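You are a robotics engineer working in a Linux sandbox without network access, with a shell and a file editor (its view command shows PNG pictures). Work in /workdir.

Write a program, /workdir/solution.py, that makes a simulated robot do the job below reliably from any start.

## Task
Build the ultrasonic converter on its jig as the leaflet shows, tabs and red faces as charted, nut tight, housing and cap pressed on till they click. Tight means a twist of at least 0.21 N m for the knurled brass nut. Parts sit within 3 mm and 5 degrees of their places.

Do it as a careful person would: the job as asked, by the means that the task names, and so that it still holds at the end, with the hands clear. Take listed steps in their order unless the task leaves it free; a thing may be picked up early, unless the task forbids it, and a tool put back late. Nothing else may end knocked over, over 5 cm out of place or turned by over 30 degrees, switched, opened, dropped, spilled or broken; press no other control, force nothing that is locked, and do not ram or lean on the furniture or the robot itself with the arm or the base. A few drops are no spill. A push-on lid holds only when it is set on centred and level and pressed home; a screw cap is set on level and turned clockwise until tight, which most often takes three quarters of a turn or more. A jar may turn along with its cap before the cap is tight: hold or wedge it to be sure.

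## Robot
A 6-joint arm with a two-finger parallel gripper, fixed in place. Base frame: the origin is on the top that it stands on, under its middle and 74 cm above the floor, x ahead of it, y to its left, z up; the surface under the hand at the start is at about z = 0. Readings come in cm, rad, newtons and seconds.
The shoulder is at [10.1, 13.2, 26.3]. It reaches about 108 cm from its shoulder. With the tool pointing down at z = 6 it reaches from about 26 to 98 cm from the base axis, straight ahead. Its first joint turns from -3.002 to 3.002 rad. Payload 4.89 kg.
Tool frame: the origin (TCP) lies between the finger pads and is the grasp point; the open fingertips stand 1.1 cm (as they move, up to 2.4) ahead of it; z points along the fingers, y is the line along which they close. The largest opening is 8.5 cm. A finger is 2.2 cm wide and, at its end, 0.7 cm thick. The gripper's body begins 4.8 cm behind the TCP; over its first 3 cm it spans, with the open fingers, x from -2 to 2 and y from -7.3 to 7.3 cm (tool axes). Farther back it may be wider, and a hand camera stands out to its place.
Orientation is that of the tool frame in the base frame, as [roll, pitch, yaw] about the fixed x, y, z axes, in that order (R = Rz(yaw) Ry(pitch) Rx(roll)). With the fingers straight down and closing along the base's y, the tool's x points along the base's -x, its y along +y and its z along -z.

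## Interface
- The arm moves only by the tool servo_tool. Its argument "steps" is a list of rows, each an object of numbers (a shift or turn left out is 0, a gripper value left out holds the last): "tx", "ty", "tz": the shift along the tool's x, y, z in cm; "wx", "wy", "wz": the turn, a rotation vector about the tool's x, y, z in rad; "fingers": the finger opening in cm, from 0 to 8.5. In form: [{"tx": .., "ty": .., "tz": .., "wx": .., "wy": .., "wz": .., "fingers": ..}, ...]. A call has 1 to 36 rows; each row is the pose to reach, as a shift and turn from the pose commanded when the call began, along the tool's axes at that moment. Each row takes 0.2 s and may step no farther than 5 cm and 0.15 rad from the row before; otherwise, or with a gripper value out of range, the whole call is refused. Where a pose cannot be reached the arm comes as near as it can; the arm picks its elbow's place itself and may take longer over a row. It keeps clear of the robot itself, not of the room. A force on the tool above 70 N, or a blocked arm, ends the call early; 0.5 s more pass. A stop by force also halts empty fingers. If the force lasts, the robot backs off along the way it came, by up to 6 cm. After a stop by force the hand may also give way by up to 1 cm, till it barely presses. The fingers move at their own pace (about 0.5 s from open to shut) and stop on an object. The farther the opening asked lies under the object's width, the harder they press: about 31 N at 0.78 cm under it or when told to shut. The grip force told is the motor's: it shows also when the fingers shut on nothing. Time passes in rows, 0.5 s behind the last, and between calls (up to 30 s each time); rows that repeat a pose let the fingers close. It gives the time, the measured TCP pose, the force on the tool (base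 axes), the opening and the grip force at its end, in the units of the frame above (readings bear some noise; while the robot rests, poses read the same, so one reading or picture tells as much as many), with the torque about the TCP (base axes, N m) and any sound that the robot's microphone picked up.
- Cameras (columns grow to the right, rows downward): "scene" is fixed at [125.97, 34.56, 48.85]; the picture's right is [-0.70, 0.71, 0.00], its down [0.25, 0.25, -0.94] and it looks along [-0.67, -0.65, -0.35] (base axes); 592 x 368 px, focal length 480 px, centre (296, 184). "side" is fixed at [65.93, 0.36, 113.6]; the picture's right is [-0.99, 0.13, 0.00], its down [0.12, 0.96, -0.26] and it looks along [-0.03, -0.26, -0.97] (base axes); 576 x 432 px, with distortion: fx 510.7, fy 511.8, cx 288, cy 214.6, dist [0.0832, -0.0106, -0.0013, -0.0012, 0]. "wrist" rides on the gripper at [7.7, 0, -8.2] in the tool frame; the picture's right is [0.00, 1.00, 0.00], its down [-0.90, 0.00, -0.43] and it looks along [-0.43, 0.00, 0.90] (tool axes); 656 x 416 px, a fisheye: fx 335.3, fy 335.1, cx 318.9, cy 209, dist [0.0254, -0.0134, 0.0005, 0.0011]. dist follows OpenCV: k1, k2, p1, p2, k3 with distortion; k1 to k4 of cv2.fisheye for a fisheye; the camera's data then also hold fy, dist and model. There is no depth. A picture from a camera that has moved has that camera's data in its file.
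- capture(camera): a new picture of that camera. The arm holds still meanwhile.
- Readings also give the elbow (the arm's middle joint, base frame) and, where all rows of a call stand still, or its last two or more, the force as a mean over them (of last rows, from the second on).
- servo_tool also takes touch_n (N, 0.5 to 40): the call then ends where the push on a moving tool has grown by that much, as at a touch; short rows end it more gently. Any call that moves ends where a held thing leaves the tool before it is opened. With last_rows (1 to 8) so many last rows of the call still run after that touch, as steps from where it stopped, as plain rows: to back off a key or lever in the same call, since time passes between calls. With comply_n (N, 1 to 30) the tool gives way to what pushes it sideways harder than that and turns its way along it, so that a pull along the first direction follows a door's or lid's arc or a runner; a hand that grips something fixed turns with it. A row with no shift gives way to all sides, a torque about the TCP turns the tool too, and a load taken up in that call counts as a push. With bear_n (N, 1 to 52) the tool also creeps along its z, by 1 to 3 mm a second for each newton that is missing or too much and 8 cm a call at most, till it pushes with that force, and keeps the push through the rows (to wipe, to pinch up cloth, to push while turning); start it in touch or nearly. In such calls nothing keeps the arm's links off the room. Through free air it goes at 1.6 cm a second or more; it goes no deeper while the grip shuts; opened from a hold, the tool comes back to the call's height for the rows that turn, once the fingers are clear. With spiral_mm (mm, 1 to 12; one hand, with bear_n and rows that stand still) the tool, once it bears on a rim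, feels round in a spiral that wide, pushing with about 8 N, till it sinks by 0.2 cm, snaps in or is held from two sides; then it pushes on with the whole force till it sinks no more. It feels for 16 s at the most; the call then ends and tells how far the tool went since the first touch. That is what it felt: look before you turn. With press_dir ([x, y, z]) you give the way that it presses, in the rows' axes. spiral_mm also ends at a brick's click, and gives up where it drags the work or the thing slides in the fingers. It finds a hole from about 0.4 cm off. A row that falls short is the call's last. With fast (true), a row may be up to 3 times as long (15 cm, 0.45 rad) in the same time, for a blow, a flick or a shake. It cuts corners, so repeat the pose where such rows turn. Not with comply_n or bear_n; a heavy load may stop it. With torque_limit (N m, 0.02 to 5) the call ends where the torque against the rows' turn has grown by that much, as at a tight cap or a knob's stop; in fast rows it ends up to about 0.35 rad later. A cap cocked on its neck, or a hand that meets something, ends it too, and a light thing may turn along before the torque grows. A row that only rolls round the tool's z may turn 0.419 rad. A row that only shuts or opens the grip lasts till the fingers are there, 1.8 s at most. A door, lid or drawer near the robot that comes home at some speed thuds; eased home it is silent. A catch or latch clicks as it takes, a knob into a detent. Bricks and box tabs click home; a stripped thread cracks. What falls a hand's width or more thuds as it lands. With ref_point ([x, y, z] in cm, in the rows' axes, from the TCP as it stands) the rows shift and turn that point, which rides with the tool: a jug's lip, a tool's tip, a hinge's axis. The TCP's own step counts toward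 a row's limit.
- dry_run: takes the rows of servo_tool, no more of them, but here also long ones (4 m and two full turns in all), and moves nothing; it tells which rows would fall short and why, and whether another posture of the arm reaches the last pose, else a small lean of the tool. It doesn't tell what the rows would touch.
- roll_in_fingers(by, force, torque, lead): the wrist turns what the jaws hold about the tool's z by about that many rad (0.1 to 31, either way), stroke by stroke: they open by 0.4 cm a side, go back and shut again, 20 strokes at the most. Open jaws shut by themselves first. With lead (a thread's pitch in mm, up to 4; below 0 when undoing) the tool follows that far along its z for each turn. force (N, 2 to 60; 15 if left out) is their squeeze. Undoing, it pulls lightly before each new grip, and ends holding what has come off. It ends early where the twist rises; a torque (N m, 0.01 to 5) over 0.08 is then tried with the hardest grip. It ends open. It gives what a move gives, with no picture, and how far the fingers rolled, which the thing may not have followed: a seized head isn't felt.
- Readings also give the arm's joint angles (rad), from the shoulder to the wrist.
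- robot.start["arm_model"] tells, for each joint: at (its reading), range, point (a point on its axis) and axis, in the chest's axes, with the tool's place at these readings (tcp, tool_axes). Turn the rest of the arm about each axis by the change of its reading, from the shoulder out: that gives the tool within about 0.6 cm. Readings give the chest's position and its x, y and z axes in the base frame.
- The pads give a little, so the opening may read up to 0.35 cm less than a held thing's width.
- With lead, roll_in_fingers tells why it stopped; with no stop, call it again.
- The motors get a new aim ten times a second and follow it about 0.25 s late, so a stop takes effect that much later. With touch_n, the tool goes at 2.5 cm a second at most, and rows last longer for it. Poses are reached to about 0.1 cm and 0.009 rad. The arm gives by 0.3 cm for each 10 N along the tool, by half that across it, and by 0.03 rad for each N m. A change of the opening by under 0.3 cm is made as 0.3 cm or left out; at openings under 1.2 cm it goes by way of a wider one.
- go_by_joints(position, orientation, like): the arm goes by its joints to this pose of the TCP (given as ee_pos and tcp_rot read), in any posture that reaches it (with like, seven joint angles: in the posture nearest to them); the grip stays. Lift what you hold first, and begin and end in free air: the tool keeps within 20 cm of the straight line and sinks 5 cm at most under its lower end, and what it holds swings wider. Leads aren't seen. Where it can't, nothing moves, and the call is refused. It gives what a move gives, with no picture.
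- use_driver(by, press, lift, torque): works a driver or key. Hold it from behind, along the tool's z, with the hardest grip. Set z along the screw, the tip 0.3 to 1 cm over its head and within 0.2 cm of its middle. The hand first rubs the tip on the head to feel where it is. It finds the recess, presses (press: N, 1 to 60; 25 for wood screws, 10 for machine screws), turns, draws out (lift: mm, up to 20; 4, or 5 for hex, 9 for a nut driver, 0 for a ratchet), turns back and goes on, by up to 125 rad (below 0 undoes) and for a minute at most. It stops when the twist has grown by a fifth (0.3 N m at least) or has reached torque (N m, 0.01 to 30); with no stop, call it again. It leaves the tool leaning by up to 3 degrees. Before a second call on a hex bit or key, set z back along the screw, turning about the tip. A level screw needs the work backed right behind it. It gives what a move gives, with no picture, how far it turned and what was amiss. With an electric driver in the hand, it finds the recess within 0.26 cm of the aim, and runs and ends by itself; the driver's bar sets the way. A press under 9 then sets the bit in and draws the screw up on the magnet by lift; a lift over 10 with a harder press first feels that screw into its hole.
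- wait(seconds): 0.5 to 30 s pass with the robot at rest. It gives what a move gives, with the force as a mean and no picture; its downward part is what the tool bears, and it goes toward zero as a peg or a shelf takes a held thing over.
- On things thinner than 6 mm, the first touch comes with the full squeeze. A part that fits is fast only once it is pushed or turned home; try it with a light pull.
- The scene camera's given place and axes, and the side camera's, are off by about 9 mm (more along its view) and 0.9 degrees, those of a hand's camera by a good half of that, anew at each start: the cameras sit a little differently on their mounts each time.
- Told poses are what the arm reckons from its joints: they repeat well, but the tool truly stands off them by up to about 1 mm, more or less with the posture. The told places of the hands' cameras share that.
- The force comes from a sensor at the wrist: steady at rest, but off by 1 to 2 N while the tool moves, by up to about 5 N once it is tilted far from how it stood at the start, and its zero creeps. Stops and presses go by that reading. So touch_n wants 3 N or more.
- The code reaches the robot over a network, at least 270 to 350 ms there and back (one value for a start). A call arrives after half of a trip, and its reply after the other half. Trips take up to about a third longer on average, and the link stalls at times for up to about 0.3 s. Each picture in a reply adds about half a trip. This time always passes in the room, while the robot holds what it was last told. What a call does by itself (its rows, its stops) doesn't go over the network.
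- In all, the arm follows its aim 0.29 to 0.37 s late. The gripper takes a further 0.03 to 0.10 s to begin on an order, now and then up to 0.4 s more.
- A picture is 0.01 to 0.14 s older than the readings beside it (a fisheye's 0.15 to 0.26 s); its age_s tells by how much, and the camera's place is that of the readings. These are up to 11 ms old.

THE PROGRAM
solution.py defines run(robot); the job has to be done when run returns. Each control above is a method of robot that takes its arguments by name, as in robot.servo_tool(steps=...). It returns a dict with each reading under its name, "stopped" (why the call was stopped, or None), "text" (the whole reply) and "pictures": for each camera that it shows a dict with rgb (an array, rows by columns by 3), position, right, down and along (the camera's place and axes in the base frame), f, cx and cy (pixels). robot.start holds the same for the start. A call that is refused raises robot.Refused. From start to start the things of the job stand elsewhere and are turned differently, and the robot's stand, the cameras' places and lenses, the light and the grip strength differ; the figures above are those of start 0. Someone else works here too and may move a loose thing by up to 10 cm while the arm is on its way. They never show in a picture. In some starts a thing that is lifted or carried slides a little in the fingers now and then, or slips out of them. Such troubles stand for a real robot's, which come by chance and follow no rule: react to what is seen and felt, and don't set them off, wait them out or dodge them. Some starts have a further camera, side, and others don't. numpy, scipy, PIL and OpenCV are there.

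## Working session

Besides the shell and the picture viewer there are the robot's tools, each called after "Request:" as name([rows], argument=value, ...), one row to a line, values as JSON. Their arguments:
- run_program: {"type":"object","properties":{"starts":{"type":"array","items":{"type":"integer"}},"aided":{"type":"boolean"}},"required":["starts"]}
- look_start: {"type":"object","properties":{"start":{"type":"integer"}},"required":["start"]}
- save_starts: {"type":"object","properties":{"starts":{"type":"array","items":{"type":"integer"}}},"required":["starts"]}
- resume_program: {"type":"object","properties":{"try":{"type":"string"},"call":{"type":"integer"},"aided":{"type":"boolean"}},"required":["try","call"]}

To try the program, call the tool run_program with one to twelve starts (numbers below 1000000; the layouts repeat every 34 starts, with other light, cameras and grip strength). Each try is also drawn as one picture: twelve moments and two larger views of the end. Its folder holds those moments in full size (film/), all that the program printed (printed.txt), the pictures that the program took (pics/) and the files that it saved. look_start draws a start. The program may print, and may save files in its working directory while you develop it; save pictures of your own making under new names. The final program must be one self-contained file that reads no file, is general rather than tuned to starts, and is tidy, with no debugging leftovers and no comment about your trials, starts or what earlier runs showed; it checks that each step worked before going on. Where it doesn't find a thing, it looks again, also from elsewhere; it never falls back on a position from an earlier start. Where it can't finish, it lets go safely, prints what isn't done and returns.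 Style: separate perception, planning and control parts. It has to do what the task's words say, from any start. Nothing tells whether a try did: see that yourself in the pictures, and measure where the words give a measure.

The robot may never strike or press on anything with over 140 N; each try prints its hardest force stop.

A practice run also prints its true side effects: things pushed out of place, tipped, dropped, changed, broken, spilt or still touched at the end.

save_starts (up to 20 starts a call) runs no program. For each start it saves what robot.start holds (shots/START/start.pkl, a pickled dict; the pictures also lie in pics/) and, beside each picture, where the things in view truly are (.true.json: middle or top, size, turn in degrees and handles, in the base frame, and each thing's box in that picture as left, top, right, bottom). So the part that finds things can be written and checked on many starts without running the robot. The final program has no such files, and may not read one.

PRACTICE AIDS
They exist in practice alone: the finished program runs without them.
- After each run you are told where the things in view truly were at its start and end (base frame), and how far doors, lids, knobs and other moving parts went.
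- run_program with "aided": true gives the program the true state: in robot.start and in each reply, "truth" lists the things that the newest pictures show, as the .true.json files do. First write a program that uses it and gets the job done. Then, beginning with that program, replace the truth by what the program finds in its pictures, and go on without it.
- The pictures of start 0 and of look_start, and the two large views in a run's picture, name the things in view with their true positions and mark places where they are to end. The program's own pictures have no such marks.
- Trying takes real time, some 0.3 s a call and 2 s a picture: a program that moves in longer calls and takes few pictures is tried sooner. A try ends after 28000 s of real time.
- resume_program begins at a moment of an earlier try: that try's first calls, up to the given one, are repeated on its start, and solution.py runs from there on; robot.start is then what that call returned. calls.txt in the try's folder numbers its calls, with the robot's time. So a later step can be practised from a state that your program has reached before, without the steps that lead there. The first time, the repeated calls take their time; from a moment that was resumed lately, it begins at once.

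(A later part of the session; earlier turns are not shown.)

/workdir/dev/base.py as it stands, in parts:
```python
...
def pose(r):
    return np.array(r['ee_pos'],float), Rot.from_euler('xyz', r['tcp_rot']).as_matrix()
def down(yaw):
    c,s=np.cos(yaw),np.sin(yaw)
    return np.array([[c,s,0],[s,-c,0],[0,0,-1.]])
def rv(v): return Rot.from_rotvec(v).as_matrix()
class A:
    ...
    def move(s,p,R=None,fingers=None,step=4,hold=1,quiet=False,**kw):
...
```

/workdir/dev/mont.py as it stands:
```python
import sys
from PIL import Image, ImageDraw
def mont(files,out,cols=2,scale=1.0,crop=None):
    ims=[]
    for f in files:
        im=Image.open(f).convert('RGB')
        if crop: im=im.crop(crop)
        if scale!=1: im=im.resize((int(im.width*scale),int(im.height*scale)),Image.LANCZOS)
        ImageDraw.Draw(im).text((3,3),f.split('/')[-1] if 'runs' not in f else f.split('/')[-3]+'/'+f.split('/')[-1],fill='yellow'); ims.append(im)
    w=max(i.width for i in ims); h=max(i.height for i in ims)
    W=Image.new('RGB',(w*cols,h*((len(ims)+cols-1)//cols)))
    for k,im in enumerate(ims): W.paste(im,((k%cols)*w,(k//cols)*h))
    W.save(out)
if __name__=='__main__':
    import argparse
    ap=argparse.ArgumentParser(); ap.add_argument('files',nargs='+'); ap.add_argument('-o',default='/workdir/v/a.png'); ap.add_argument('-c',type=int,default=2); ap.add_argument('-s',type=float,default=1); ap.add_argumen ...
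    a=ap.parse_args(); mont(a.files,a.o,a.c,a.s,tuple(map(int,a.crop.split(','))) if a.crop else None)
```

Request:
run_program(starts=[0], aided=true)

```text
start 0: the program ran to its end; ended at 167 s after 96 calls; force stops 0; side effects: none; picture: runs/004_start0/film.png
truly, at the start (base frame, cm): white insulating sleeve middle [64.3, -34.5, 3.5], turned 151.0 degrees; copper electrode middle [33.6, -18.4, 2.6], turned -5.0 degrees; piezo ring middle [77.7, -35.1, 2.3], turned 151.0 degrees; copper electrode middle [33.8, -24.5, 2.6], turned -161.0 degrees; piezo ring middle [74.8, -40.3, 2.3], turned 151.0 degrees; copper electrode middle [24.0, -19.5, 2.6], turned 22.0 degrees; piezo ring middle [69.5, -37.4, 2.3], turned 151.0 degrees; copper electrode middle [24.3, -25.6, 2.6], turned 179.0 degrees; piezo ring middle [72.4, -32.2, 2.3], turned 151.0 degrees; steel back mass middle [95.1, -24.7, 1.1], turned 48.0 degrees; thick washer middle [67.2, -29.3, 2.1], turned 151.0 degrees; knurled brass nut middle [96.0, -36.0, 0.6], turned -17.0 degrees; black converter housing middle [35.6, -37.4, 2.9], turned -55.0 degrees; red dust cap middle [50.0, -8.4, 0.8], turned 18.0 degrees; electrode board middle [28.9, -22.0, 1.2], turned -173.0 degrees
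truly, at the end (base frame, cm): white insulating sleeve middle [64.3, -34.5, 3.5], turned 151.0 degrees; copper electrode middle [33.6, -18.4, 2.6], turned -5.0 degrees; piezo ring middle [77.7, -35.1, 2.3], turned 151.0 degrees; copper electrode middle [33.8, -24.5, 2.6], turned -161.0 degrees; piezo ring middle [74.8, -40.3, 2.3], turned 151.0 degrees; copper electrode middle [24.0, -19.5, 2.6], turned 22.0 degrees; piezo ring middle [69.5, -37.4, 2.3], turned 151.0 degrees; copper electrode middle [24.3, -25.6, 2.6], turned 179.0 degrees; piezo ring middle [72.4, -32.2, 2.3], turned 151.0 degrees; steel back mass middle [95.1, -24.7, 1.1], turned 48.0 degrees; thick washer middle [67.2, -29.3, 2.1], turned 151.0 degrees; knurled brass nut middle [96.0, -36.0, 0.6], turned -17.0 degrees; black converter housing middle [35.6, -37.4, 2.9], turned -55.0 degrees; red dust cap middle [50.0, -8.4, 0.8], turned 18.0 degrees; electrode board middle [28.9, -22.0, 1.2], turned -173.0 degrees
  0.22  0.09] [-0.002  0.001 -0.001] F [3.4, 0.6, 2.6] T [0.23, 0.39, -0.32] w 8.47 0.0 None 116.0
move [ 52.  -24.5   9. ] err [-0.03  0.05  0.05] [-0.002  0.001 -0.001] F [2.9, 0.4, 2.3] T [0.22, 0.34, -0.25] w 8.47 0.2 None 117.7
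[-0.412, 0.726, 0.0, 2.232, 3.424, 2.375, 0.958]
move [ 52.  -25.5  20. ] err [-0.06  0.17  0.07] [-0.002  0.001 -0.001] F [3.7, -0.1, 1.7] T [0.18, 0.43, -0.37] w 8.47 0.0 None 119.9
move [ 52.  -25.5  20. ] err [0.   0.16 0.12] [-0.009 -0.003 -0.001] F [-0.5, 0.3, -1.0] T [-0.01, -0.09, -0.03] w 8.47 0.0 None 123.1
move [ 52.  -32.5  17. ] err [-0.04  0.14  0.09] [-0.003  0.003 -0.001] F [0.0, 0.6, -1.0] T [-0.04, -0.02, 0.0] w 8.47 0.0 None 124.6
[-0.932, 0.419, 0.0, 1.763, 1.939, 1.398, 0.618]
move [ 52.  -25.5  20. ] err [-0.02  0.23  0.07] [-0.005  0.003  0.001] F [1.0, -0.2, -1.0] T [0.05, 0.11, 0.03] w 8.47 0.1 None 126.6
move [ 55.  -28.5  20. ] err [-0.04  0.18  0.1 ] [-0.011  0.002 -0.001] F [1.5, -1.1, 0.3] T [0.12, 0.21, -0.07] w 8.47 0.2 None 130.6
move [ 56.  -28.5  12. ] err [-0.04  0.09  0.09] [-0.003  0.001 -0.002] F [2.1, -1.0, 0.9] T [0.11, 0.22, -0.07] w 8.47 0.1 None 132.3
[-0.63, 0.644, 0.0, 1.553, 1.782, 1.859, 2.574]
move [ 55.  -28.5  20. ] err [-0.04  0.12  0.13] [-0.003 -0.001 -0.002] F [2.7, -0.4, 0.1] T [0.05, 0.37, -0.05] w 8.47 0.1 None 134.5
move [ 70. -33.  20.] err [-0.02  0.11  0.08] [-0.004  0.004 -0.002] F [0.4, 0.2, 0.2] T [-0.03, 0.07, 0.0] w 8.47 0.1 None 138.2
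move [ 67.5 -34.5   9. ] err [0.01 0.04 0.14] [-0.007  0.002  0.   ] F [0.2, 0.9, 0.5] T [-0.1, 0.04, 0.02] w 8.47 0.0 None 142.0
move [ 70.5 -37.5   9. ] err [-0.07  0.06  0.09] [-0.005 -0.004 -0.004] F [0.3, 0.8, -0.2] T [-0.1, 0.05, 0.0] w 8.47 0.1 None 146.2
move [ 73.5 -34.5   9. ] err [-0.01  0.08  0.1 ] [-0.006 -0.002  0.002] F [0.2, -0.4, -0.4] T [0.05, 0.04, -0.01] w 8.47 0.1 None 150.4
move [ 60. -25.  22.] err [-0.01  0.15  0.1 ] [-0.007  0.002  0.   ] F [-0.1, 0.3, 0.2] T [-0.03, -0.01, -0.01] w 8.47 0.0 None 154.6
move [ 35. -20.  22.] err [0.   0.15 0.09] [-0.009 -0.     0.002] F [0.6, 0.5, -0.3] T [-0.07, 0.07, 0.0] w 8.47 0.1 None 158.3
move [35. -5. 18.] err [-0.03  0.17  0.02] [-0.011  0.002  0.004] F [-0.3, -0.3, 0.0] T [0.08, -0.05, 0.0] w 8.47 0.1 None 160.7
move [35. 15. 18.] err [ 0.    0.18 -0.14] [-0.004  0.002 -0.002] F [0.4, 0.2, -1.2] T [-0.02, 0.06, 0.0] w 8.47 0.2 None 163.3
move [35. -5. 18.] err [ 0.03  0.18 -0.04] [-0.005  0.    -0.   ] F [3.1, -1.0, 0.1] T [0.09, 0.4, -0.09] w 8.47 0.1 None 166.3
```

```bash
cd /workdir; head -72 runs/004_start0/printed.txt | cut -c1-170 | sed 's/  */ /g'; ls runs/004_start0/pics | grep png | tr '\n' ' '
```

```text
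move [ 52. -15. 20.] err [ 0.03 0.04 -0.04] [-0.002 0.005 0. ] F [0.7, 0.4, 0.5] T [-0.07, 0.12, -0.01] w 8.53 0.0 None 3.6
move [ 52. -15. 20.] err [ 0.03 0.05 -0.04] [-0.002 0.005 0. ] F [0.8, 0.3, 0.7] T [-0.04, 0.12, 0.01] w 8.53 0.1 None 4.9
move [ 52.05 -15. 20. ] err [-0.02 0.05 -0.04] [-0.002 0.005 0. ] F [0.5, 0.4, 0.6] T [-0.07, 0.09, 0.0] w 8.53 0.1 None 6.3
move [ 52.1 -15. 20. ] err [-0.02 -0.04 -0.06] [-0.002 0.005 0. ] F [0.8, 0.6, 0.5] T [-0.1, 0.14, 0.0] w 8.53 0.0 None 7.6
move [ 52.2 -15. 20. ] err [-0.06 0.06 -0.05] [-0.002 0.005 0. ] F [0.3, 0.9, 0.2] T [-0.15, 0.06, -0.01] w 8.53 0.0 None 8.9
move [ 52.1 -15. 20. ] err [-0.03 -0.02 -0.06] [-0.002 0.005 0. ] F [0.5, 0.4, 0.2] T [-0.08, 0.09, -0.01] w 8.53 0.1 None 10.2
move [ 52.05 -15. 20. ] err [ 0.02 -0.02 -0.06] [-0.002 0.005 0. ] F [0.0, 0.2, 0.3] T [-0.04, 0.02, -0.01] w 8.53 0.0 None 11.6
move [ 52.05 -14.95 20. ] err [-0.07 0. -0.06] [-0.002 0.005 0. ] F [0.5, 0.1, 0.8] T [-0.02, 0.09, -0.01] w 8.53 0.0 None 12.9
move [ 52.05 -14.85 20. ] err [ 0.02 -0.03 -0.05] [-0.002 0.005 0. ] F [0.5, 0.3, 0.6] T [-0.06, 0.08, 0.01] w 8.53 0.0 None 14.2
move [ 52.05 -14.95 20. ] err [-0.05 0.02 -0.03] [-0.002 0.005 0. ] F [0.3, 0.3, 0.2] T [-0.07, 0.06, 0.01] w 8.53 0.1 None 15.6
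move [ 52.05 -14.95 19.9 ] err [-0.04 -0.02 -0.06] [-0.002 0.005 0. ] F [1.1, -0.1, 0.4] T [0.02, 0.17, 0.01] w 8.53 0.1 None 16.9
move [ 52.05 -14.95 18.9 ] err [-0.03 0. -0.02] [-0.002 0.005 0. ] F [0.2, 0.4, 0.3] T [-0.05, 0.04, 0.0] w 8.53 0.1 None 18.2
move [ 52.05 -14.95 15.9 ] err [-0.03 -0.02 -0.01] [-0.002 0.005 0. ] F [0.1, 0.9, -0.2] T [-0.12, 0.03, -0.01] w 8.53 0.1 None 19.6
move [ 52.05 -14.95 19.9 ] err [-0.06 0.02 -0.01] [-0.002 0.004 0. ] F [0.9, -0.2, -0.6] T [0.02, 0.14, 0.0] w 8.53 0.1 None 20.9
move [ 52.05 -14.95 19.9 ] err [-0.05 0.01 -0.02] [ 0. -0.002 0. ] F [0.5, 0.4, -0.8] T [-0.06, 0.09, 0.01] w 8.53 0.1 None 22.2
move [ 52.05 -14.95 19.9 ] err [-0.06 0.01 -0.02] [-0.003 -0.002 0. ] F [0.6, 0.2, -0.8] T [-0.05, 0.09, 0.02] w 8.53 0.1 None 23.6
move [ 52.05 -14.95 19.9 ] err [-0.06 -0.01 -0.02] [-0.001 -0.002 -0.001] F [0.3, 0.1, -0.3] T [-0.03, 0.05, 0.01] w 8.53 0.1 None 24.9
move [ 52.05 -14.95 19.9 ] err [-0.05 0.01 -0.02] [-0. 0.006 0. ] F [0.4, 0.3, 0.1] T [-0.03, 0.05, 0.0] w 8.53 0.0 None 26.2
time_s: 28.0
ee_pos: [52.0, -14.94, 19.88]
tcp_rot: [-3.136, -0.011, 1.571]
contact_force: [0.3, 0.7, 0.0]
mean force: [0.3, 0.46, 0.0]
wrist_torque: [-0.09, 0.04, 0.01]
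grip_width: 8.53
grip_force: 0.1
joint angles: [-0.599, 0.138, 0.0, 2.098, 2.227, 1.564, 0.972]
elbow: [11.2, -2.7, 68.4]
chest position: [-0.0, 0.01, 26.3]
chest axes: [[1.0, 0.0, 0.0], [0.0, 1.0, 0.0], [0.0, 0.0, 1.0]]
move [ 60. -12. 4.] err [-0.06 0.03 -0.07] [-0.002 0.001 0. ] F [0.5, 0.3, 0.3] T [-0.05, 0.06, 0.01] w 8.53 0.1 None 30.7
move [ 60. -12. 0.] err [-0.04 0.01 1.12] [-0.002 0.001 0. ] F [0.1, -0.1, 1.2] T [0.02, 0.04, 0.01] w 8.53 0.6 stopped in row 16: the force on the tool changed b
8.5 [59.96, -11.99, 1.12]
move [ 59.96 -11.99 1.12] err [0. 0. 0.] [0. 0. 0.] F [0.3, 0.1, 0.9] T [0.02, 0.07, 0.03] w 8.53 0.2 None 36.8
move [ 60. -12. 4.] err [ 0.04 -0.03 -0.02] [0.004 0.002 0. ] F [0.5, 0.0, -0.6] T [-0.01, 0.07, -0.01] w 6.0 0.1 None 38.5
move [ 60. -12. 0.] err [0.02 0.02 1.92] [0.002 0.002 0. ] F [-0.6, 0.4, 0.9] T [-0.05, -0.05, 0.01] w 6.0 0.1 stopped in row 13: the force on the tool changed by as 
6.0 [60.02, -11.98, 1.92]
move [ 60.02 -11.98 1.92] err [0.01 0. 0. ] [ 0.002 0. -0. ] F [-0.4, 0.4, 0.6] T [-0.04, -0.01, 0.0] w 6.0 0.1 None 43.9
move [ 60. -12. 4.] err [-0.01 -0.07 -0.07] [ 0.002 -0.002 0. ] F [0.5, 0.6, 0.1] T [-0.06, 0.08, -0.01] w 5.12 0.1 None 46.2
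move [ 60. -12. 0.] err [ 0. -0.05 2.09] [0.002 0. 0. ] F [-0.1, 0.4, 0.5] T [-0.1, -0.03, 0.03] w 5.12 0.0 stopped in row 11: the force on the tool changed by 
5.0 [60.0, -12.05, 2.09]
move [ 60. -12.05 2.09] err [0. 0.01 0. ] [0. 0. 0.] F [0.1, 0.3, 0.1] T [-0.07, 0.01, 0.03] w 5.12 0.1 None 51.3
move [ 60. -12. 4.] err [-0.04 -0.02 -0.01] [ 0.002 -0.002 0. ] F [0.6, 0.5, 0.2] T [-0.06, 0.09, -0.01] w 3.8 0.0 None 53.0
move [ 60. -12. 0.] err [-0.02 -0.03 2.29] [0.002 0. 0. ] F [0.0, 0.6, 0.9] T [-0.08, 0.02, 0.03] w 3.8 0.0 stopped in row 11: the force on the tool changed by as
3.8 [59.98, -12.03, 2.29]
move [ 59.98 -12.03 2.29] err [0.01 0. 0. ] [0. 0. 0.] F [0.2, 0.7, 0.8] T [-0.09, 0.05, 0.02] w 3.8 0.0 None 58.0
move [ 60. -12. 4.] err [0.04 0.07 0.01] [0.002 0. 0. ] F [0.8, 0.3, -0.1] T [-0.02, 0.13, 0.01] w 2.55 0.1 None 59.7
move [ 60. -12. 0.] err [0.01 0.04 2.4 ] [0.002 0. 0. ] F [0.5, -0.3, 1.5] T [0.05, 0.09, 0.01] w 2.55 0.1 stopped in row 10: the force on the tool changed by as m
2.6 [60.01, -11.96, 2.4]
move [ 60.01 -11.96 2.4 ] err [0. 0. 0.] [0. 0. 0.] F [0.6, 0.0, 1.1] T [0.02, 0.1, 0.02] w 2.55 0.0 None 64.5
move [ 60. -12. 4.] err [ 0.01 0.03 -0.04] [ 0. -0.002 0. ] F [0.1, 0.6, -0.2] T [-0.08, 0.0, -0.02] w 1.35 0.1 None 66.2
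move [ 60. -12. 0.] err [-0.03 0.02 2.46] [ 0. -0.002 0. ] F [0.1, -0.2, 1.0] T [0.01, 0.03, 0.01] w 1.35 0.2 stopped in row 10: the force on the tool changed b
1.4 [59.97, -11.98, 2.46]
move [ 59.97 -11.98 2.46] err [0. 0. 0.] [0. 0. 0.] F [-0.1, 0.0, 0.6] T [-0.02, 0.01, 0.02] w 1.35 0.0 None 71.0
move [ 60. -12. 4.] err [-0.01 -0.02 -0.03] [ 0. -0.002 0. ] F [0.6, 0.6, 0.0] T [-0.1, 0.08, -0.02] w 0.0 25.2 None 72.7
move [ 60. -12. 0.] err [ 0.04 -0.08 2.4 ] [ 0. -0.002 0. ] F [-0.3, -0.2, 0.4] T [0.04, -0.02, 0.01] w 0.0 25.1 stopped in row 10: the force on the tool changed
0 [60.04, -12.08, 2.4]
move [ 60.04 -12.08 2.4 ] err [0. 0. 0.] [0. 0. 0.] F [-0.4, 0.0, 0.0] T [0.02, -0.01, 0.01] w 0.0 24.8 None 77.6
time_s: 77.6
ee_pos: [60.04, -12.08, 2.4]
tcp_rot: [3.14, 0.0, 1.571]
contact_force: [-0.4, 0.0, 0.0]
mean force: [-0.28, -0.12, 0.17]
wrist_torque: [0.02, -0.01, 0.01]
grip_width: 0.0
grip_force: 24.8
joint angles: [-0.464, 0.62, 0.0, 2.016, 2.637, 1.571, 1.107]
elbow: [28.4, -10.41, 60.91]
joints allow a turn about the tool's z of: [1.92, -4.014]
chest position: [-0.0, 0.01, 26.3]
chest axes: [[1.0, 0.0, 0.0], [0.0, 1.0, 0.0], [0.0, 0.0, 1.0]]
move [ 60. -12. 18.] err [-0.05 0.12 0.01] [-0.005 0.002 0. ] F [0.1, 0.8, -0.5] T [-0.11, 0.02, 0.0] w 8.47 0.1 None 79.5
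000_scene.png 000_side.png 000_wrist.png 026_wrist.png 031_wrist.png 036_wrist.png 041_wrist.png 046_wrist.png 051_wrist.png 056_wrist.png 063_wrist.png 065_wrist.png 068_wrist.png 071_wrist.png 073_wrist.png 076_wrist.png 079_wrist.png 085_wrist.png 090_wrist.png 095_wrist.png 100_wrist.png 105_wrist.png 108_wrist.png 110_wrist.png 114_wrist.png 116_wrist.png 119_wrist.png 121_wrist.png 
```

```bash
cd /workdir; cat dev/base.py > solution.py; cat >> solution.py <<'EOF'
def run(robot):
    a=A(robot)
    R=down(np.pi/2)
    a.move([52,-15,20],R)
    def mv(p,R=None,**k):
        r=a.move(p,R,quiet=True,**k); pm,Rm=pose(r)
        print(np.round(a.p,2),'m',pm,'e',np.round(pm-a.p,2),np.round(Rot.from_matrix(Rm@a.R.T).as_rotvec()*1000),r['joint angles'])
    print('x steps')
    for i in range(14): mv(a.p+[0.02,0,0])
    print('back')
    for i in range(8): mv(a.p+[-0.02,0,0])
    print('z steps')
    for i in range(10): mv(a.p+[0,0,-0.3])
    print('repeat')
    p=a.p.copy()
    for d in ([3,0,0],[-3,0,0],[0,3,0],[0,0,3],[0,0,3]):
        a.move(p+d,quiet=True); mv(p)
    print('rot')
    for i in range(10): mv(a.p,rv([0.002,0,0])@a.R)
    print('touch mode')
    for i in range(6): mv(a.p+[0,0,-0.5],step=0.1,touch_n=5)
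    print('comply mode')
    for i in range(6): mv(a.p+[0,0,-0.5],step=0.1,comply_n=5)
EOF
```

```text
(no output)
```

Request:
run_program(starts=[0])

```text
start 0: the program ran to its end; ended at 101 s after 65 calls; force stops 0; side effects: none; picture: runs/005_start0/film.png
truly, at the start (base frame, cm): white insulating sleeve middle [64.3, -34.5, 3.5], turned 151.0 degrees; copper electrode middle [33.6, -18.4, 2.6], turned -5.0 degrees; piezo ring middle [77.7, -35.1, 2.3], turned 151.0 degrees; copper electrode middle [33.8, -24.5, 2.6], turned -161.0 degrees; piezo ring middle [74.8, -40.3, 2.3], turned 151.0 degrees; copper electrode middle [24.0, -19.5, 2.6], turned 22.0 degrees; piezo ring middle [69.5, -37.4, 2.3], turned 151.0 degrees; copper electrode middle [24.3, -25.6, 2.6], turned 179.0 degrees; piezo ring middle [72.4, -32.2, 2.3], turned 151.0 degrees; steel back mass middle [95.1, -24.7, 1.1], turned 48.0 degrees; thick washer middle [67.2, -29.3, 2.1], turned 151.0 degrees; knurled brass nut middle [96.0, -36.0, 0.6], turned -17.0 degrees; black converter housing middle [35.6, -37.4, 2.9], turned -55.0 degrees; red dust cap middle [50.0, -8.4, 0.8], turned 18.0 degrees; electrode board middle [28.9, -22.0, 1.2], turned -173.0 degrees
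truly, at the end (base frame, cm): white insulating sleeve middle [64.3, -34.5, 3.5], turned 151.0 degrees; copper electrode middle [33.6, -18.4, 2.6], turned -5.0 degrees; piezo ring middle [77.7, -35.1, 2.3], turned 151.0 degrees; copper electrode middle [33.8, -24.5, 2.6], turned -161.0 degrees; piezo ring middle [74.8, -40.3, 2.3], turned 151.0 degrees; copper electrode middle [24.0, -19.5, 2.6], turned 22.0 degrees; piezo ring middle [69.5, -37.4, 2.3], turned 151.0 degrees; copper electrode middle [24.3, -25.6, 2.6], turned 179.0 degrees; piezo ring middle [72.4, -32.2, 2.3], turned 151.0 degrees; steel back mass middle [95.1, -24.7, 1.1], turned 48.0 degrees; thick washer middle [67.2, -29.3, 2.1], turned 151.0 degrees; knurled brass nut middle [96.0, -36.0, 0.6], turned -17.0 degrees; black converter housing middle [35.6, -37.4, 2.9], turned -55.0 degrees; red dust cap middle [50.0, -8.4, 0.8], turned 18.0 degrees; electrode board middle [28.9, -22.0, 1.2], turned -173.0 degrees; ring board middle [71.0, -34.8, 1.2], turned 151.0 degrees
0.977]
[ 52.12 -15.    17.  ] m [ 52.07 -14.99  16.97] e [-0.05  0.01 -0.03] [3. 2. 0.] [-0.599, 0.19, 0.0, 2.133, 2.314, 1.562, 0.972]
[ 52.12 -15.    17.  ] m [ 52.07 -14.99  16.97] e [-0.05  0.01 -0.03] [1. 2. 0.] [-0.599, 0.19, 0.0, 2.133, 2.314, 1.562, 0.972]
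[ 52.12 -15.    17.  ] m [ 52.07 -14.99  16.97] e [-0.05  0.01 -0.03] [-1.  2.  0.] [-0.599, 0.19, 0.0, 2.133, 2.314, 1.562, 0.972]
[ 52.12 -15.    17.  ] m [ 52.07 -14.99  16.97] e [-0.05  0.01 -0.03] [-3.  2.  0.] [-0.599, 0.19, 0.0, 2.133, 2.314, 1.562, 0.972]
[ 52.12 -15.    17.  ] m [ 52.07 -14.99  16.97] e [-0.05  0.01 -0.03] [-5.  2.  0.] [-0.599, 0.19, 0.0, 2.133, 2.314, 1.562, 0.972]
[ 52.12 -15.    17.  ] m [ 52.07 -14.99  16.97] e [-0.05  0.01 -0.03] [-7.  2.  0.] [-0.599, 0.19, 0.0, 2.133, 2.314, 1.562, 0.972]
[ 52.12 -15.    17.  ] m [ 52.05 -15.    16.99] e [-0.07  0.   -0.01] [1. 2. 0.] [-0.604, 0.19, 0.0, 2.129, 2.307, 1.555, 0.967]
touch mode
[ 52.12 -15.    16.5 ] m [ 52.07 -15.    16.45] e [-0.05  0.   -0.05] [1. 2. 0.] [-0.604, 0.201, 0.0, 2.135, 2.323, 1.555, 0.967]
[ 52.12 -15.    16.  ] m [ 52.08 -15.04  15.94] e [-0.04 -0.04 -0.06] [1. 2. 0.] [-0.604, 0.211, 0.0, 2.14, 2.339, 1.555, 0.967]
[ 52.12 -15.    15.5 ] m [ 52.09 -15.03  15.5 ] e [-0.03 -0.03  0.  ] [1. 2. 0.] [-0.604, 0.22, 0.0, 2.145, 2.351, 1.555, 0.967]
[ 52.12 -15.    15.  ] m [ 52.07 -15.06  14.93] e [-0.05 -0.06 -0.07] [1. 2. 0.] [-0.604, 0.232, 0.0, 2.149, 2.368, 1.555, 0.967]
[ 52.12 -15.    14.5 ] m [ 52.06 -15.03  14.53] e [-0.06 -0.03  0.03] [1. 2. 0.] [-0.604, 0.241, 0.0, 2.154, 2.381, 1.555, 0.967]
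[ 52.12 -15.    14.  ] m [ 52.06 -15.01  14.01] e [-0.06 -0.01  0.01] [1. 2. 0.] [-0.604, 0.25, 0.0, 2.159, 2.396, 1.555, 0.967]
comply mode
[ 52.12 -15.    13.5 ] m [ 52.05 -15.    13.49] e [-0.07  0.   -0.01] [1. 2. 0.] [-0.604, 0.262, 0.0, 2.162, 2.412, 1.555, 0.967]
[ 52.12 -15.    13.  ] m [ 52.06 -15.02  12.98] e [-0.06 -0.02 -0.02] [1. 2. 0.] [-0.604, 0.274, 0.0, 2.166, 2.426, 1.555, 0.967]
[ 52.12 -15.    12.5 ] m [ 52.1  -15.04  12.49] e [-0.02 -0.04 -0.01] [1. 2. 0.] [-0.604, 0.283, 0.0, 2.169, 2.44, 1.555, 0.967]
[ 52.12 -15.    12.  ] m [ 52.1  -15.03  12.02] e [-0.02 -0.03  0.02] [1. 2. 0.] [-0.604, 0.295, 0.0, 2.173, 2.456, 1.555, 0.967]
[ 52.12 -15.    11.5 ] m [ 52.12 -15.07  11.46] e [-0.   -0.07 -0.04] [1. 2. 0.] [-0.604, 0.307, 0.0, 2.176, 2.47, 1.555, 0.967]
[ 52.12 -15.    11.  ] m [ 52.07 -15.05  10.92] e [-0.05 -0.05 -0.08] [1. 2. 0.] [-0.604, 0.319, 0.0, 2.182, 2.487, 1.555, 0.967]
```

```bash
cd /workdir; cat $(ls -d runs/* | tail -1)/printed.txt | sed 's/  */ /g'
```

```text
move [ 52. -15. 20.] err [ 0.03 0.04 -0.04] [-0.002 0.005 0. ] F [0.7, 0.4, 0.5] T [-0.07, 0.12, -0.01] w 8.53 0.0 None 3.6
x steps
[ 52.02 -15. 20. ] m [ 52.03 -14.95 19.96] e [ 0.01 0.05 -0.04] [-2. 5. 0.] [-0.593, 0.136, 0.0, 2.101, 2.234, 1.574, 0.977]
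[ 52.04 -15. 20. ] m [ 52.03 -14.95 19.96] e [-0.01 0.05 -0.04] [-2. 5. 0.] [-0.593, 0.136, 0.0, 2.101, 2.234, 1.574, 0.977]
[ 52.06 -15. 20. ] m [ 52.03 -14.95 19.96] e [-0.03 0.05 -0.04] [-2. 5. 0.] [-0.593, 0.136, 0.0, 2.101, 2.234, 1.574, 0.977]
[ 52.08 -15. 20. ] m [ 52.06 -15.03 19.99] e [-0.02 -0.03 -0.01] [-2. 5. 0.] [-0.593, 0.138, 0.0, 2.098, 2.234, 1.574, 0.977]
[ 52.1 -15. 20. ] m [ 52.05 -15.03 19.99] e [-0.05 -0.03 -0.01] [-2. 5. 0.] [-0.593, 0.138, 0.0, 2.098, 2.234, 1.574, 0.977]
[ 52.12 -15. 20. ] m [ 52.06 -15.03 19.99] e [-0.06 -0.03 -0.01] [-2. 5. 0.] [-0.593, 0.138, 0.0, 2.098, 2.234, 1.574, 0.977]
[ 52.14 -15. 20. ] m [ 52.06 -15.03 19.99] e [-0.08 -0.03 -0.01] [-2. 5. 0.] [-0.593, 0.138, 0.0, 2.098, 2.234, 1.574, 0.977]
[ 52.16 -15. 20. ] m [ 52.15 -14.95 19.96] e [-0.01 0.05 -0.04] [-2. 5. 0.] [-0.592, 0.14, 0.0, 2.098, 2.234, 1.574, 0.979]
[ 52.18 -15. 20. ] m [ 52.15 -14.95 19.96] e [-0.03 0.05 -0.04] [-2. 5. 0.] [-0.592, 0.14, 0.0, 2.098, 2.234, 1.574, 0.979]
[ 52.2 -15. 20. ] m [ 52.15 -14.96 19.96] e [-0.05 0.04 -0.04] [-2. 5. 0.] [-0.592, 0.14, 0.0, 2.098, 2.234, 1.574, 0.979]
[ 52.22 -15. 20. ] m [ 52.2 -15.01 19.97] e [-0.02 -0.01 -0.03] [-2. 5. 0.] [-0.592, 0.141, 0.0, 2.094, 2.234, 1.574, 0.979]
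[ 52.24 -15. 20. ] m [ 52.2 -15. 19.97] e [-0.04 0. -0.03] [-2. 5. 0.] [-0.592, 0.141, 0.0, 2.094, 2.234, 1.574, 0.979]
[ 52.26 -15. 20. ] m [ 52.2 -15.01 19.97] e [-0.06 -0.01 -0.03] [-2. 5. 0.] [-0.592, 0.141, 0.0, 2.094, 2.234, 1.574, 0.979]
[ 52.28 -15. 20. ] m [ 52.2 -15. 19.97] e [-0.08 0. -0.03] [-2. 5. 0.] [-0.592, 0.141, 0.0, 2.094, 2.234, 1.574, 0.979]
back
[ 52.26 -15. 20. ] m [ 52.21 -15.01 19.97] e [-0.05 -0.01 -0.03] [-2. 5. 0.] [-0.592, 0.141, 0.0, 2.094, 2.234, 1.574, 0.979]
[ 52.24 -15. 20. ] m [ 52.2 -15. 19.97] e [-0.04 0. -0.03] [-2. 5. 0.] [-0.592, 0.141, 0.0, 2.094, 2.234, 1.574, 0.979]
[ 52.22 -15. 20. ] m [ 52.2 -15. 19.97] e [-0.02 0. -0.03] [-2. 5. 0.] [-0.592, 0.141, 0.0, 2.094, 2.234, 1.574, 0.979]
[ 52.2 -15. 20. ] m [ 52.2 -15.01 19.97] e [-0. -0.01 -0.03] [-2. 5. 0.] [-0.592, 0.141, 0.0, 2.094, 2.234, 1.574, 0.979]
[ 52.18 -15. 20. ] m [ 52.2 -15. 19.97] e [ 0.02 0. -0.03] [-2. 5. 0.] [-0.592, 0.141, 0.0, 2.094, 2.234, 1.574, 0.979]
[ 52.16 -15. 20. ] m [ 52.15 -14.95 19.96] e [-0.01 0.05 -0.04] [-2. 5. 0.] [-0.592, 0.14, 0.0, 2.098, 2.234, 1.574, 0.979]
[ 52.14 -15. 20. ] m [ 52.15 -14.95 19.96] e [ 0.01 0.05 -0.04] [-2. 5. 0.] [-0.592, 0.14, 0.0, 2.098, 2.234, 1.574, 0.979]
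[ 52.12 -15. 20. ] m [ 52.15 -14.95 19.96] e [ 0.03 0.05 -0.04] [-2. 5. 0.] [-0.592, 0.14, 0.0, 2.098, 2.234, 1.574, 0.979]
z steps
[ 52.12 -15. 19.7 ] m [ 52.07 -15.05 19.63] e [-0.05 -0.05 -0.07] [-2. 4. 0.] [-0.593, 0.143, 0.0, 2.103, 2.243, 1.574, 0.977]
[ 52.12 -15. 19.4 ] m [ 52.07 -15.02 19.32] e [-0.05 -0.02 -0.08] [-2. 5. 0.] [-0.593, 0.148, 0.0, 2.107, 2.251, 1.574, 0.977]
[ 52.12 -15. 19.1 ] m [ 52.06 -15.01 19.13] e [-0.06 -0.01 0.03] [-2. 5. 0.] [-0.593, 0.152, 0.0, 2.108, 2.258, 1.574, 0.977]
[ 52.12 -15. 18.8 ] m [ 52.09 -15.03 18.79] e [-0.03 -0.03 -0.01] [-2. 5. 0.] [-0.593, 0.159, 0.0, 2.112, 2.269, 1.574, 0.977]
[ 52.12 -15. 18.5 ] m [ 52.07 -15. 18.47] e [-0.05 0. -0.03] [-2. 5. 0.] [-0.593, 0.164, 0.0, 2.117, 2.278, 1.574, 0.977]
[ 52.12 -15. 18.2 ] m [ 52.07 -15. 18.18] e [-0.05 0. -0.02] [-2. 5. 0.] [-0.593, 0.169, 0.0, 2.121, 2.286, 1.574, 0.977]
[ 52.12 -15. 17.9 ] m [ 52.07 -15.01 17.85] e [-0.05 -0.01 -0.05] [-2. 5. 0.] [-0.593, 0.175, 0.0, 2.122, 2.295, 1.574, 0.977]
[ 52.12 -15. 17.6 ] m [ 52.08 -15. 17.56] e [-0.04 0. -0.04] [-2. 5. 0.] [-0.593, 0.18, 0.0, 2.126, 2.304, 1.574, 0.977]
[ 52.12 -15. 17.3 ] m [ 52.1 -15.02 17.24] e [-0.02 -0.02 -0.06] [-2. 5. 0.] [-0.593, 0.187, 0.0, 2.129, 2.314, 1.574, 0.977]
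[ 52.12 -15. 17. ] m [ 52.1 -15.01 16.94] e [-0.02 -0.01 -0.06] [-2. 5. 0.] [-0.593, 0.192, 0.0, 2.133, 2.323, 1.574, 0.977]
repeat
[ 52.12 -15. 17. ] m [ 52.11 -14.99 16.97] e [-0.01 0.01 -0.03] [-2. 2. 0.] [-0.593, 0.19, 0.0, 2.135, 2.325, 1.573, 0.976]
[ 52.12 -15. 17. ] m [ 52.08 -14.98 16.99] e [-0.04 0.02 -0.01] [-2. 4. 0.] [-0.593, 0.19, 0.0, 2.135, 2.323, 1.573, 0.977]
[ 52.12 -15. 17. ] m [ 52.06 -15.01 16.96] e [-0.06 -0.01 -0.04] [-0. 2. 0.] [-0.595, 0.19, 0.0, 2.135, 2.325, 1.573, 0.976]
[ 52.12 -15. 17. ] m [ 52.07 -14.95 16.99] e [-0.05 0.05 -0.01] [-2. 2. 0.] [-0.593, 0.19, 0.0, 2.135, 2.325, 1.573, 0.977]
[ 52.12 -15. 17. ] m [ 52.07 -14.97 16.96] e [-0.05 0.03 -0.04] [-2. 2. 0.] [-0.593, 0.19, 0.0, 2.135, 2.325, 1.573, 0.977]
rot
[ 52.12 -15. 17. ] m [ 52.07 -14.98 16.98] e [-0.05 0.02 -0.02] [-4. 2. 0.] [-0.593, 0.19, 0.0, 2.136, 2.325, 1.573, 0.977]
[ 52.12 -15. 17. ] m [ 52.07 -14.98 16.98] e [-0.05 0.02 -0.02] [-6. 2. 0.] [-0.593, 0.19, 0.0, 2.136, 2.325, 1.573, 0.977]
[ 52.12 -15. 17. ] m [ 52.07 -14.98 16.98] e [-0.05 0.02 -0.02] [-8. 2. 0.] [-0.593, 0.19, 0.0, 2.136, 2.325, 1.573, 0.977]
[ 52.12 -15. 17. ] m [ 52.07 -14.99 16.97] e [-0.05 0.01 -0.03] [3. 2. 0.] [-0.599, 0.19, 0.0, 2.133, 2.314, 1.562, 0.972]
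[ 52.12 -15. 17. ] m [ 52.07 -14.99 16.97] e [-0.05 0.01 -0.03] [1. 2. 0.] [-0.599, 0.19, 0.0, 2.133, 2.314, 1.562, 0.972]
[ 52.12 -15. 17. ] m [ 52.07 -14.99 16.97] e [-0.05 0.01 -0.03] [-1. 2. 0.] [-0.599, 0.19, 0.0, 2.133, 2.314, 1.562, 0.972]
[ 52.12 -15. 17. ] m [ 52.07 -14.99 16.97] e [-0.05 0.01 -0.03] [-3. 2. 0.] [-0.599, 0.19, 0.0, 2.133, 2.314, 1.562, 0.972]
[ 52.12 -15. 17. ] m [ 52.07 -14.99 16.97] e [-0.05 0.01 -0.03] [-5. 2. 0.] [-0.599, 0.19, 0.0, 2.133, 2.314, 1.562, 0.972]
[ 52.12 -15. 17. ] m [ 52.07 -14.99 16.97] e [-0.05 0.01 -0.03] [-7. 2. 0.] [-0.599, 0.19, 0.0, 2.133, 2.314, 1.562, 0.972]
[ 52.12 -15. 17. ] m [ 52.05 -15. 16.99] e [-0.07 0. -0.01] [1. 2. 0.] [-0.604, 0.19, 0.0, 2.129, 2.307, 1.555, 0.967]
touch mode
[ 52.12 -15. 16.5 ] m [ 52.07 -15. 16.45] e [-0.05 0. -0.05] [1. 2. 0.] [-0.604, 0.201, 0.0, 2.135, 2.323, 1.555, 0.967]
[ 52.12 -15. 16. ] m [ 52.08 -15.04 15.94] e [-0.04 -0.04 -0.06] [1. 2. 0.] [-0.604, 0.211, 0.0, 2.14, 2.339, 1.555, 0.967]
[ 52.12 -15. 15.5 ] m [ 52.09 -15.03 15.5 ] e [-0.03 -0.03 0. ] [1. 2. 0.] [-0.604, 0.22, 0.0, 2.145, 2.351, 1.555, 0.967]
[ 52.12 -15. 15. ] m [ 52.07 -15.06 14.93] e [-0.05 -0.06 -0.07] [1. 2. 0.] [-0.604, 0.232, 0.0, 2.149, 2.368, 1.555, 0.967]
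[ 52.12 -15. 14.5 ] m [ 52.06 -15.03 14.53] e [-0.06 -0.03 0.03] [1. 2. 0.] [-0.604, 0.241, 0.0, 2.154, 2.381, 1.555, 0.967]
[ 52.12 -15. 14. ] m [ 52.06 -15.01 14.01] e [-0.06 -0.01 0.01] [1. 2. 0.] [-0.604, 0.25, 0.0, 2.159, 2.396, 1.555, 0.967]
comply mode
[ 52.12 -15. 13.5 ] m [ 52.05 -15. 13.49] e [-0.07 0. -0.01] [1. 2. 0.] [-0.604, 0.262, 0.0, 2.162, 2.412, 1.555, 0.967]
[ 52.12 -15. 13. ] m [ 52.06 -15.02 12.98] e [-0.06 -0.02 -0.02] [1. 2. 0.] [-0.604, 0.274, 0.0, 2.166, 2.426, 1.555, 0.967]
[ 52.12 -15. 12.5 ] m [ 52.1 -15.04 12.49] e [-0.02 -0.04 -0.01] [1. 2. 0.] [-0.604, 0.283, 0.0, 2.169, 2.44, 1.555, 0.967]
[ 52.12 -15. 12. ] m [ 52.1 -15.03 12.02] e [-0.02 -0.03 0.02] [1. 2. 0.] [-0.604, 0.295, 0.0, 2.173, 2.456, 1.555, 0.967]
[ 52.12 -15. 11.5 ] m [ 52.12 -15.07 11.46] e [-0. -0.07 -0.04] [1. 2. 0.] [-0.604, 0.307, 0.0, 2.176, 2.47, 1.555, 0.967]
[ 52.12 -15. 11. ] m [ 52.07 -15.05 10.92] e [-0.05 -0.05 -0.08] [1. 2. 0.] [-0.604, 0.319, 0.0, 2.182, 2.487, 1.555, 0.967]
```

```bash
cd /workdir; P=runs/004_start0/pics; python3 dev/mont.py -c 3 -s 0.9 $P/0{41,56,68,79,85,90}_wrist.png $P/1{16,19,21}_wrist.png
```

```text
(no output)
```

View /workdir/v/a.png

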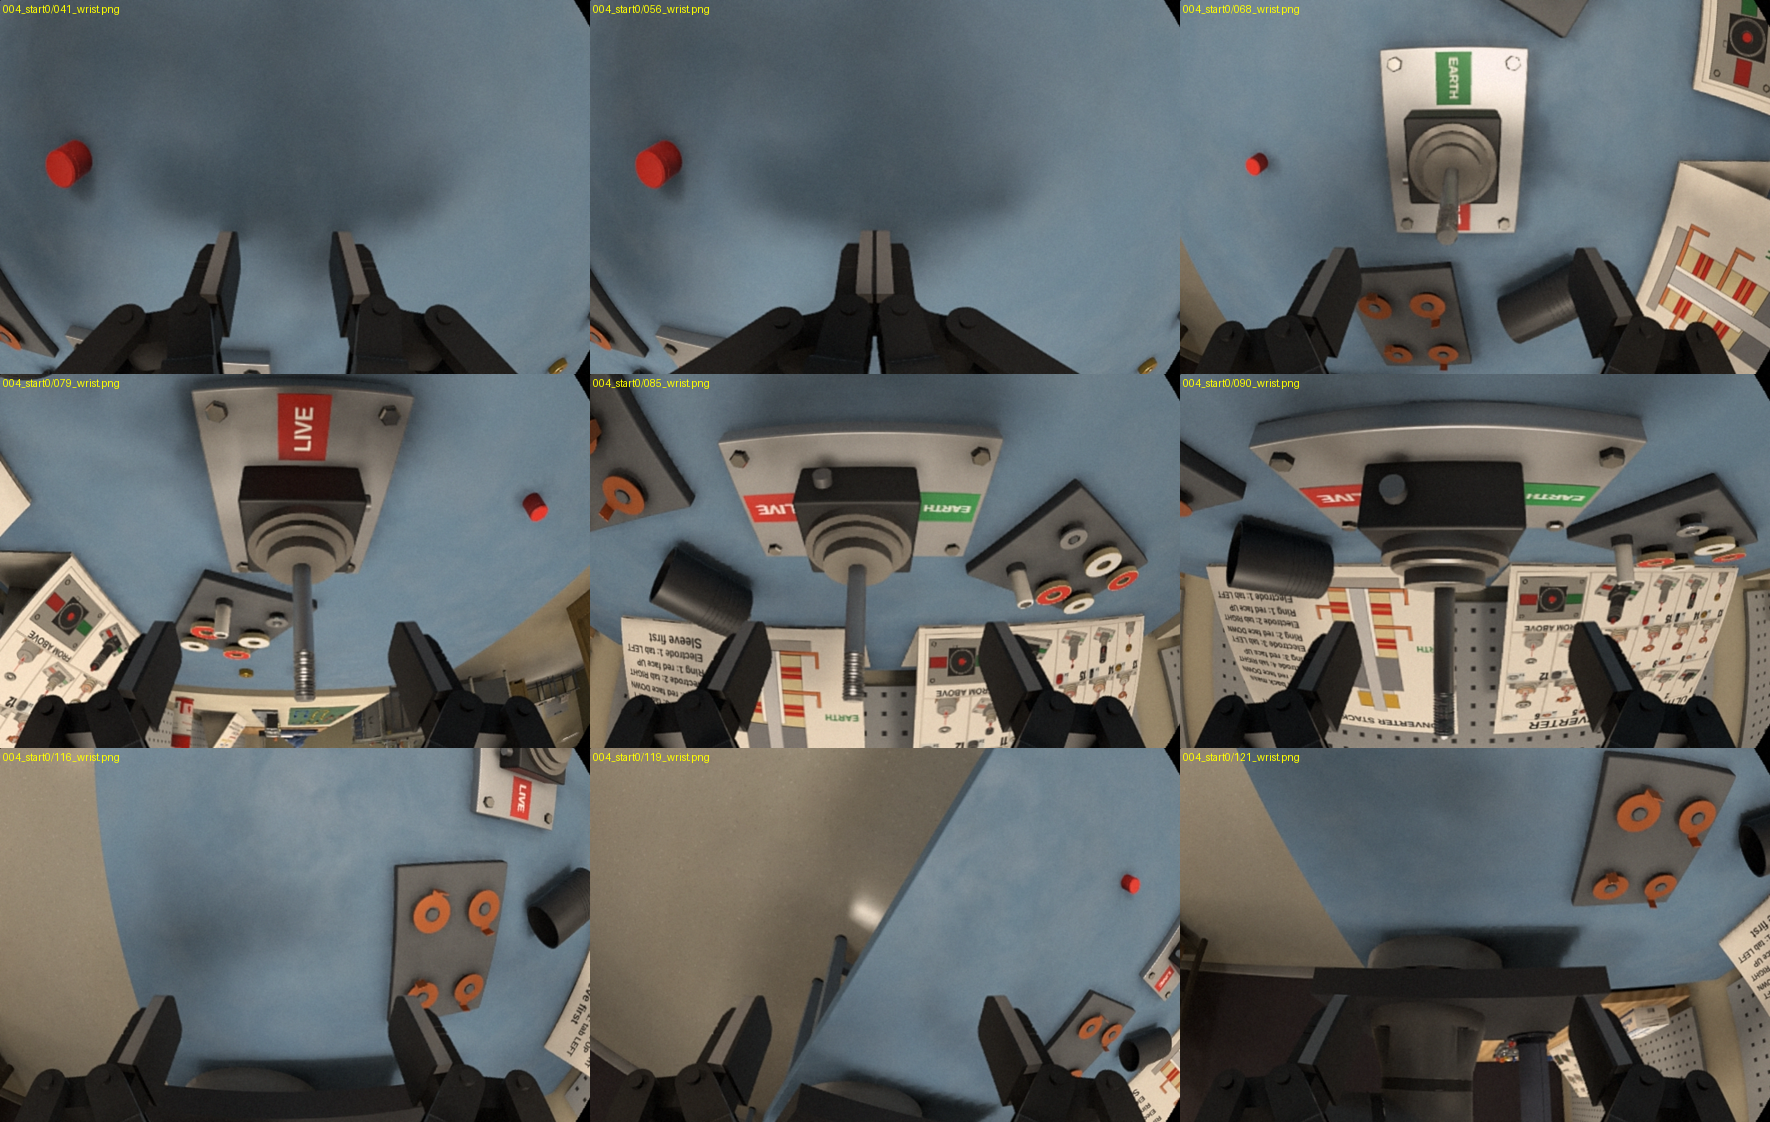

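```bash
cd /workdir; cat > dev/cam0.py <<'EOF'
import numpy as np, cv2, pickle
from scipy.spatial.transform import Rotation as Rot
from scipy.ndimage import map_coordinates
np.set_printoptions(precision=3,suppress=True,linewidth=200)
class V:
    def __init__(s,p,m=np.zeros(6)):
        s.p=p; s.rgb=p['rgb']; s.pos0=np.array(p['position'],float)
        A=np.array([p['right'],p['down'],p['along']],float); u,_,vt=np.linalg.svd(A); s.R0=u@vt
        s.f=np.array([p['f'],p.get('fy',p['f'])]); s.c=np.array([p['cx'],p['cy']]); s.model=p.get('model'); s.k=p.get('dist')
        s.set(m); s.img=s.rgb.astype(np.float32)
    def set(s,m):
        s.pos=s.pos0+s.R0.T@m[:3]; s.R=Rot.from_rotvec(m[3:]).as_matrix()@s.R0
    def proj(s,P):
        X=(np.asarray(P,float)-s.pos)@s.R.T
        if s.model=='fisheye':
            r=np.hypot(X[...,0],X[...,1])+1e-9; th=np.arctan2(r,X[...,2]); t2=th*th; k=s.k
            d=th*(1+t2*(k[0]+t2*(k[1]+t2*(k[2]+t2*k[3]))))
            xy=X[...,:2]*(d/r)[...,None]
        else:
            xy=X[...,:2]/X[...,2:]
            if s.model=='radial':
                k=s.k; x,y=xy[...,0],xy[...,1]; r2=x*x+y*y; g=1+r2*(k[0]+r2*(k[1]+r2*k[4]))
                xy=np.stack([x*g+2*k[2]*x*y+k[3]*(r2+2*x*x),y*g+k[2]*(r2+2*y*y)+2*k[3]*x*y],-1)
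        return xy*s.f+s.c
    def ray(s,uv):
        xy=(np.asarray(uv,float)-s.c)/s.f
        if s.model=='fisheye':
            d=np.linalg.norm(xy,axis=-1)+1e-9; th=d.copy(); k=s.k
            for _ in range(8):
                t2=th*th; th=d/(1+t2*(k[0]+t2*(k[1]+t2*(k[2]+t2*k[3]))))
            X=np.concatenate([xy*(np.sin(th)/d)[...,None],np.cos(th)[...,None]],-1)
        else:
            if s.model=='radial':
                xy=cv2.undistortPoints(xy.reshape(-1,1,2),np.eye(3),np.array(s.k)).reshape(xy.shape)
            X=np.concatenate([xy,np.ones_like(xy[...,:1])],-1)
        return X@s.R
    def plane(s,uv,z):
        d=s.ray(uv); return s.pos+d*((z-s.pos[2])/d[...,2])[...,None]
    def grid(s,o,ex,ey,nx,ny):
        P=np.array(o)+np.arange(nx)[None,:,None]*np.array(ex)+np.arange(ny)[:,None,None]*np.array(ey)
        uv=s.proj(P).astype(np.float32)
        return cv2.remap(s.rgb,uv[...,0],uv[...,1],cv2.INTER_CUBIC)
def save(p,im): cv2.imwrite(p,cv2.cvtColor(im,cv2.COLOR_RGB2BGR))
EOF
cat > dev/m1.py <<'EOF'
from cam0 import *
L=pickle.load(open('/workdir/runs/004_start0/log.pkl','rb'))
J=[V(r['pictures']['wrist']) for r in L if r['tag']=='jig']
a=J[0].grid([52-8,-28.5+8,1],[.02,0,0],[0,-.02,0],800,800)
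b=J[8].grid([52-8,-28.5,15],[.02,0,0],[0,0,-.02],800,800)
im=np.hstack([a,b])
for i in range(17):
    for k in (0,800):
        cv2.line(im,(k+i*50,0),(k+i*50,8),(255,255,0)); cv2.line(im,(k,i*50),(k+8,i*50),(255,255,0))
save('/workdir/v/a.png',im)
EOF
cd dev; python3 m1.py
```

```text
(no output)
```

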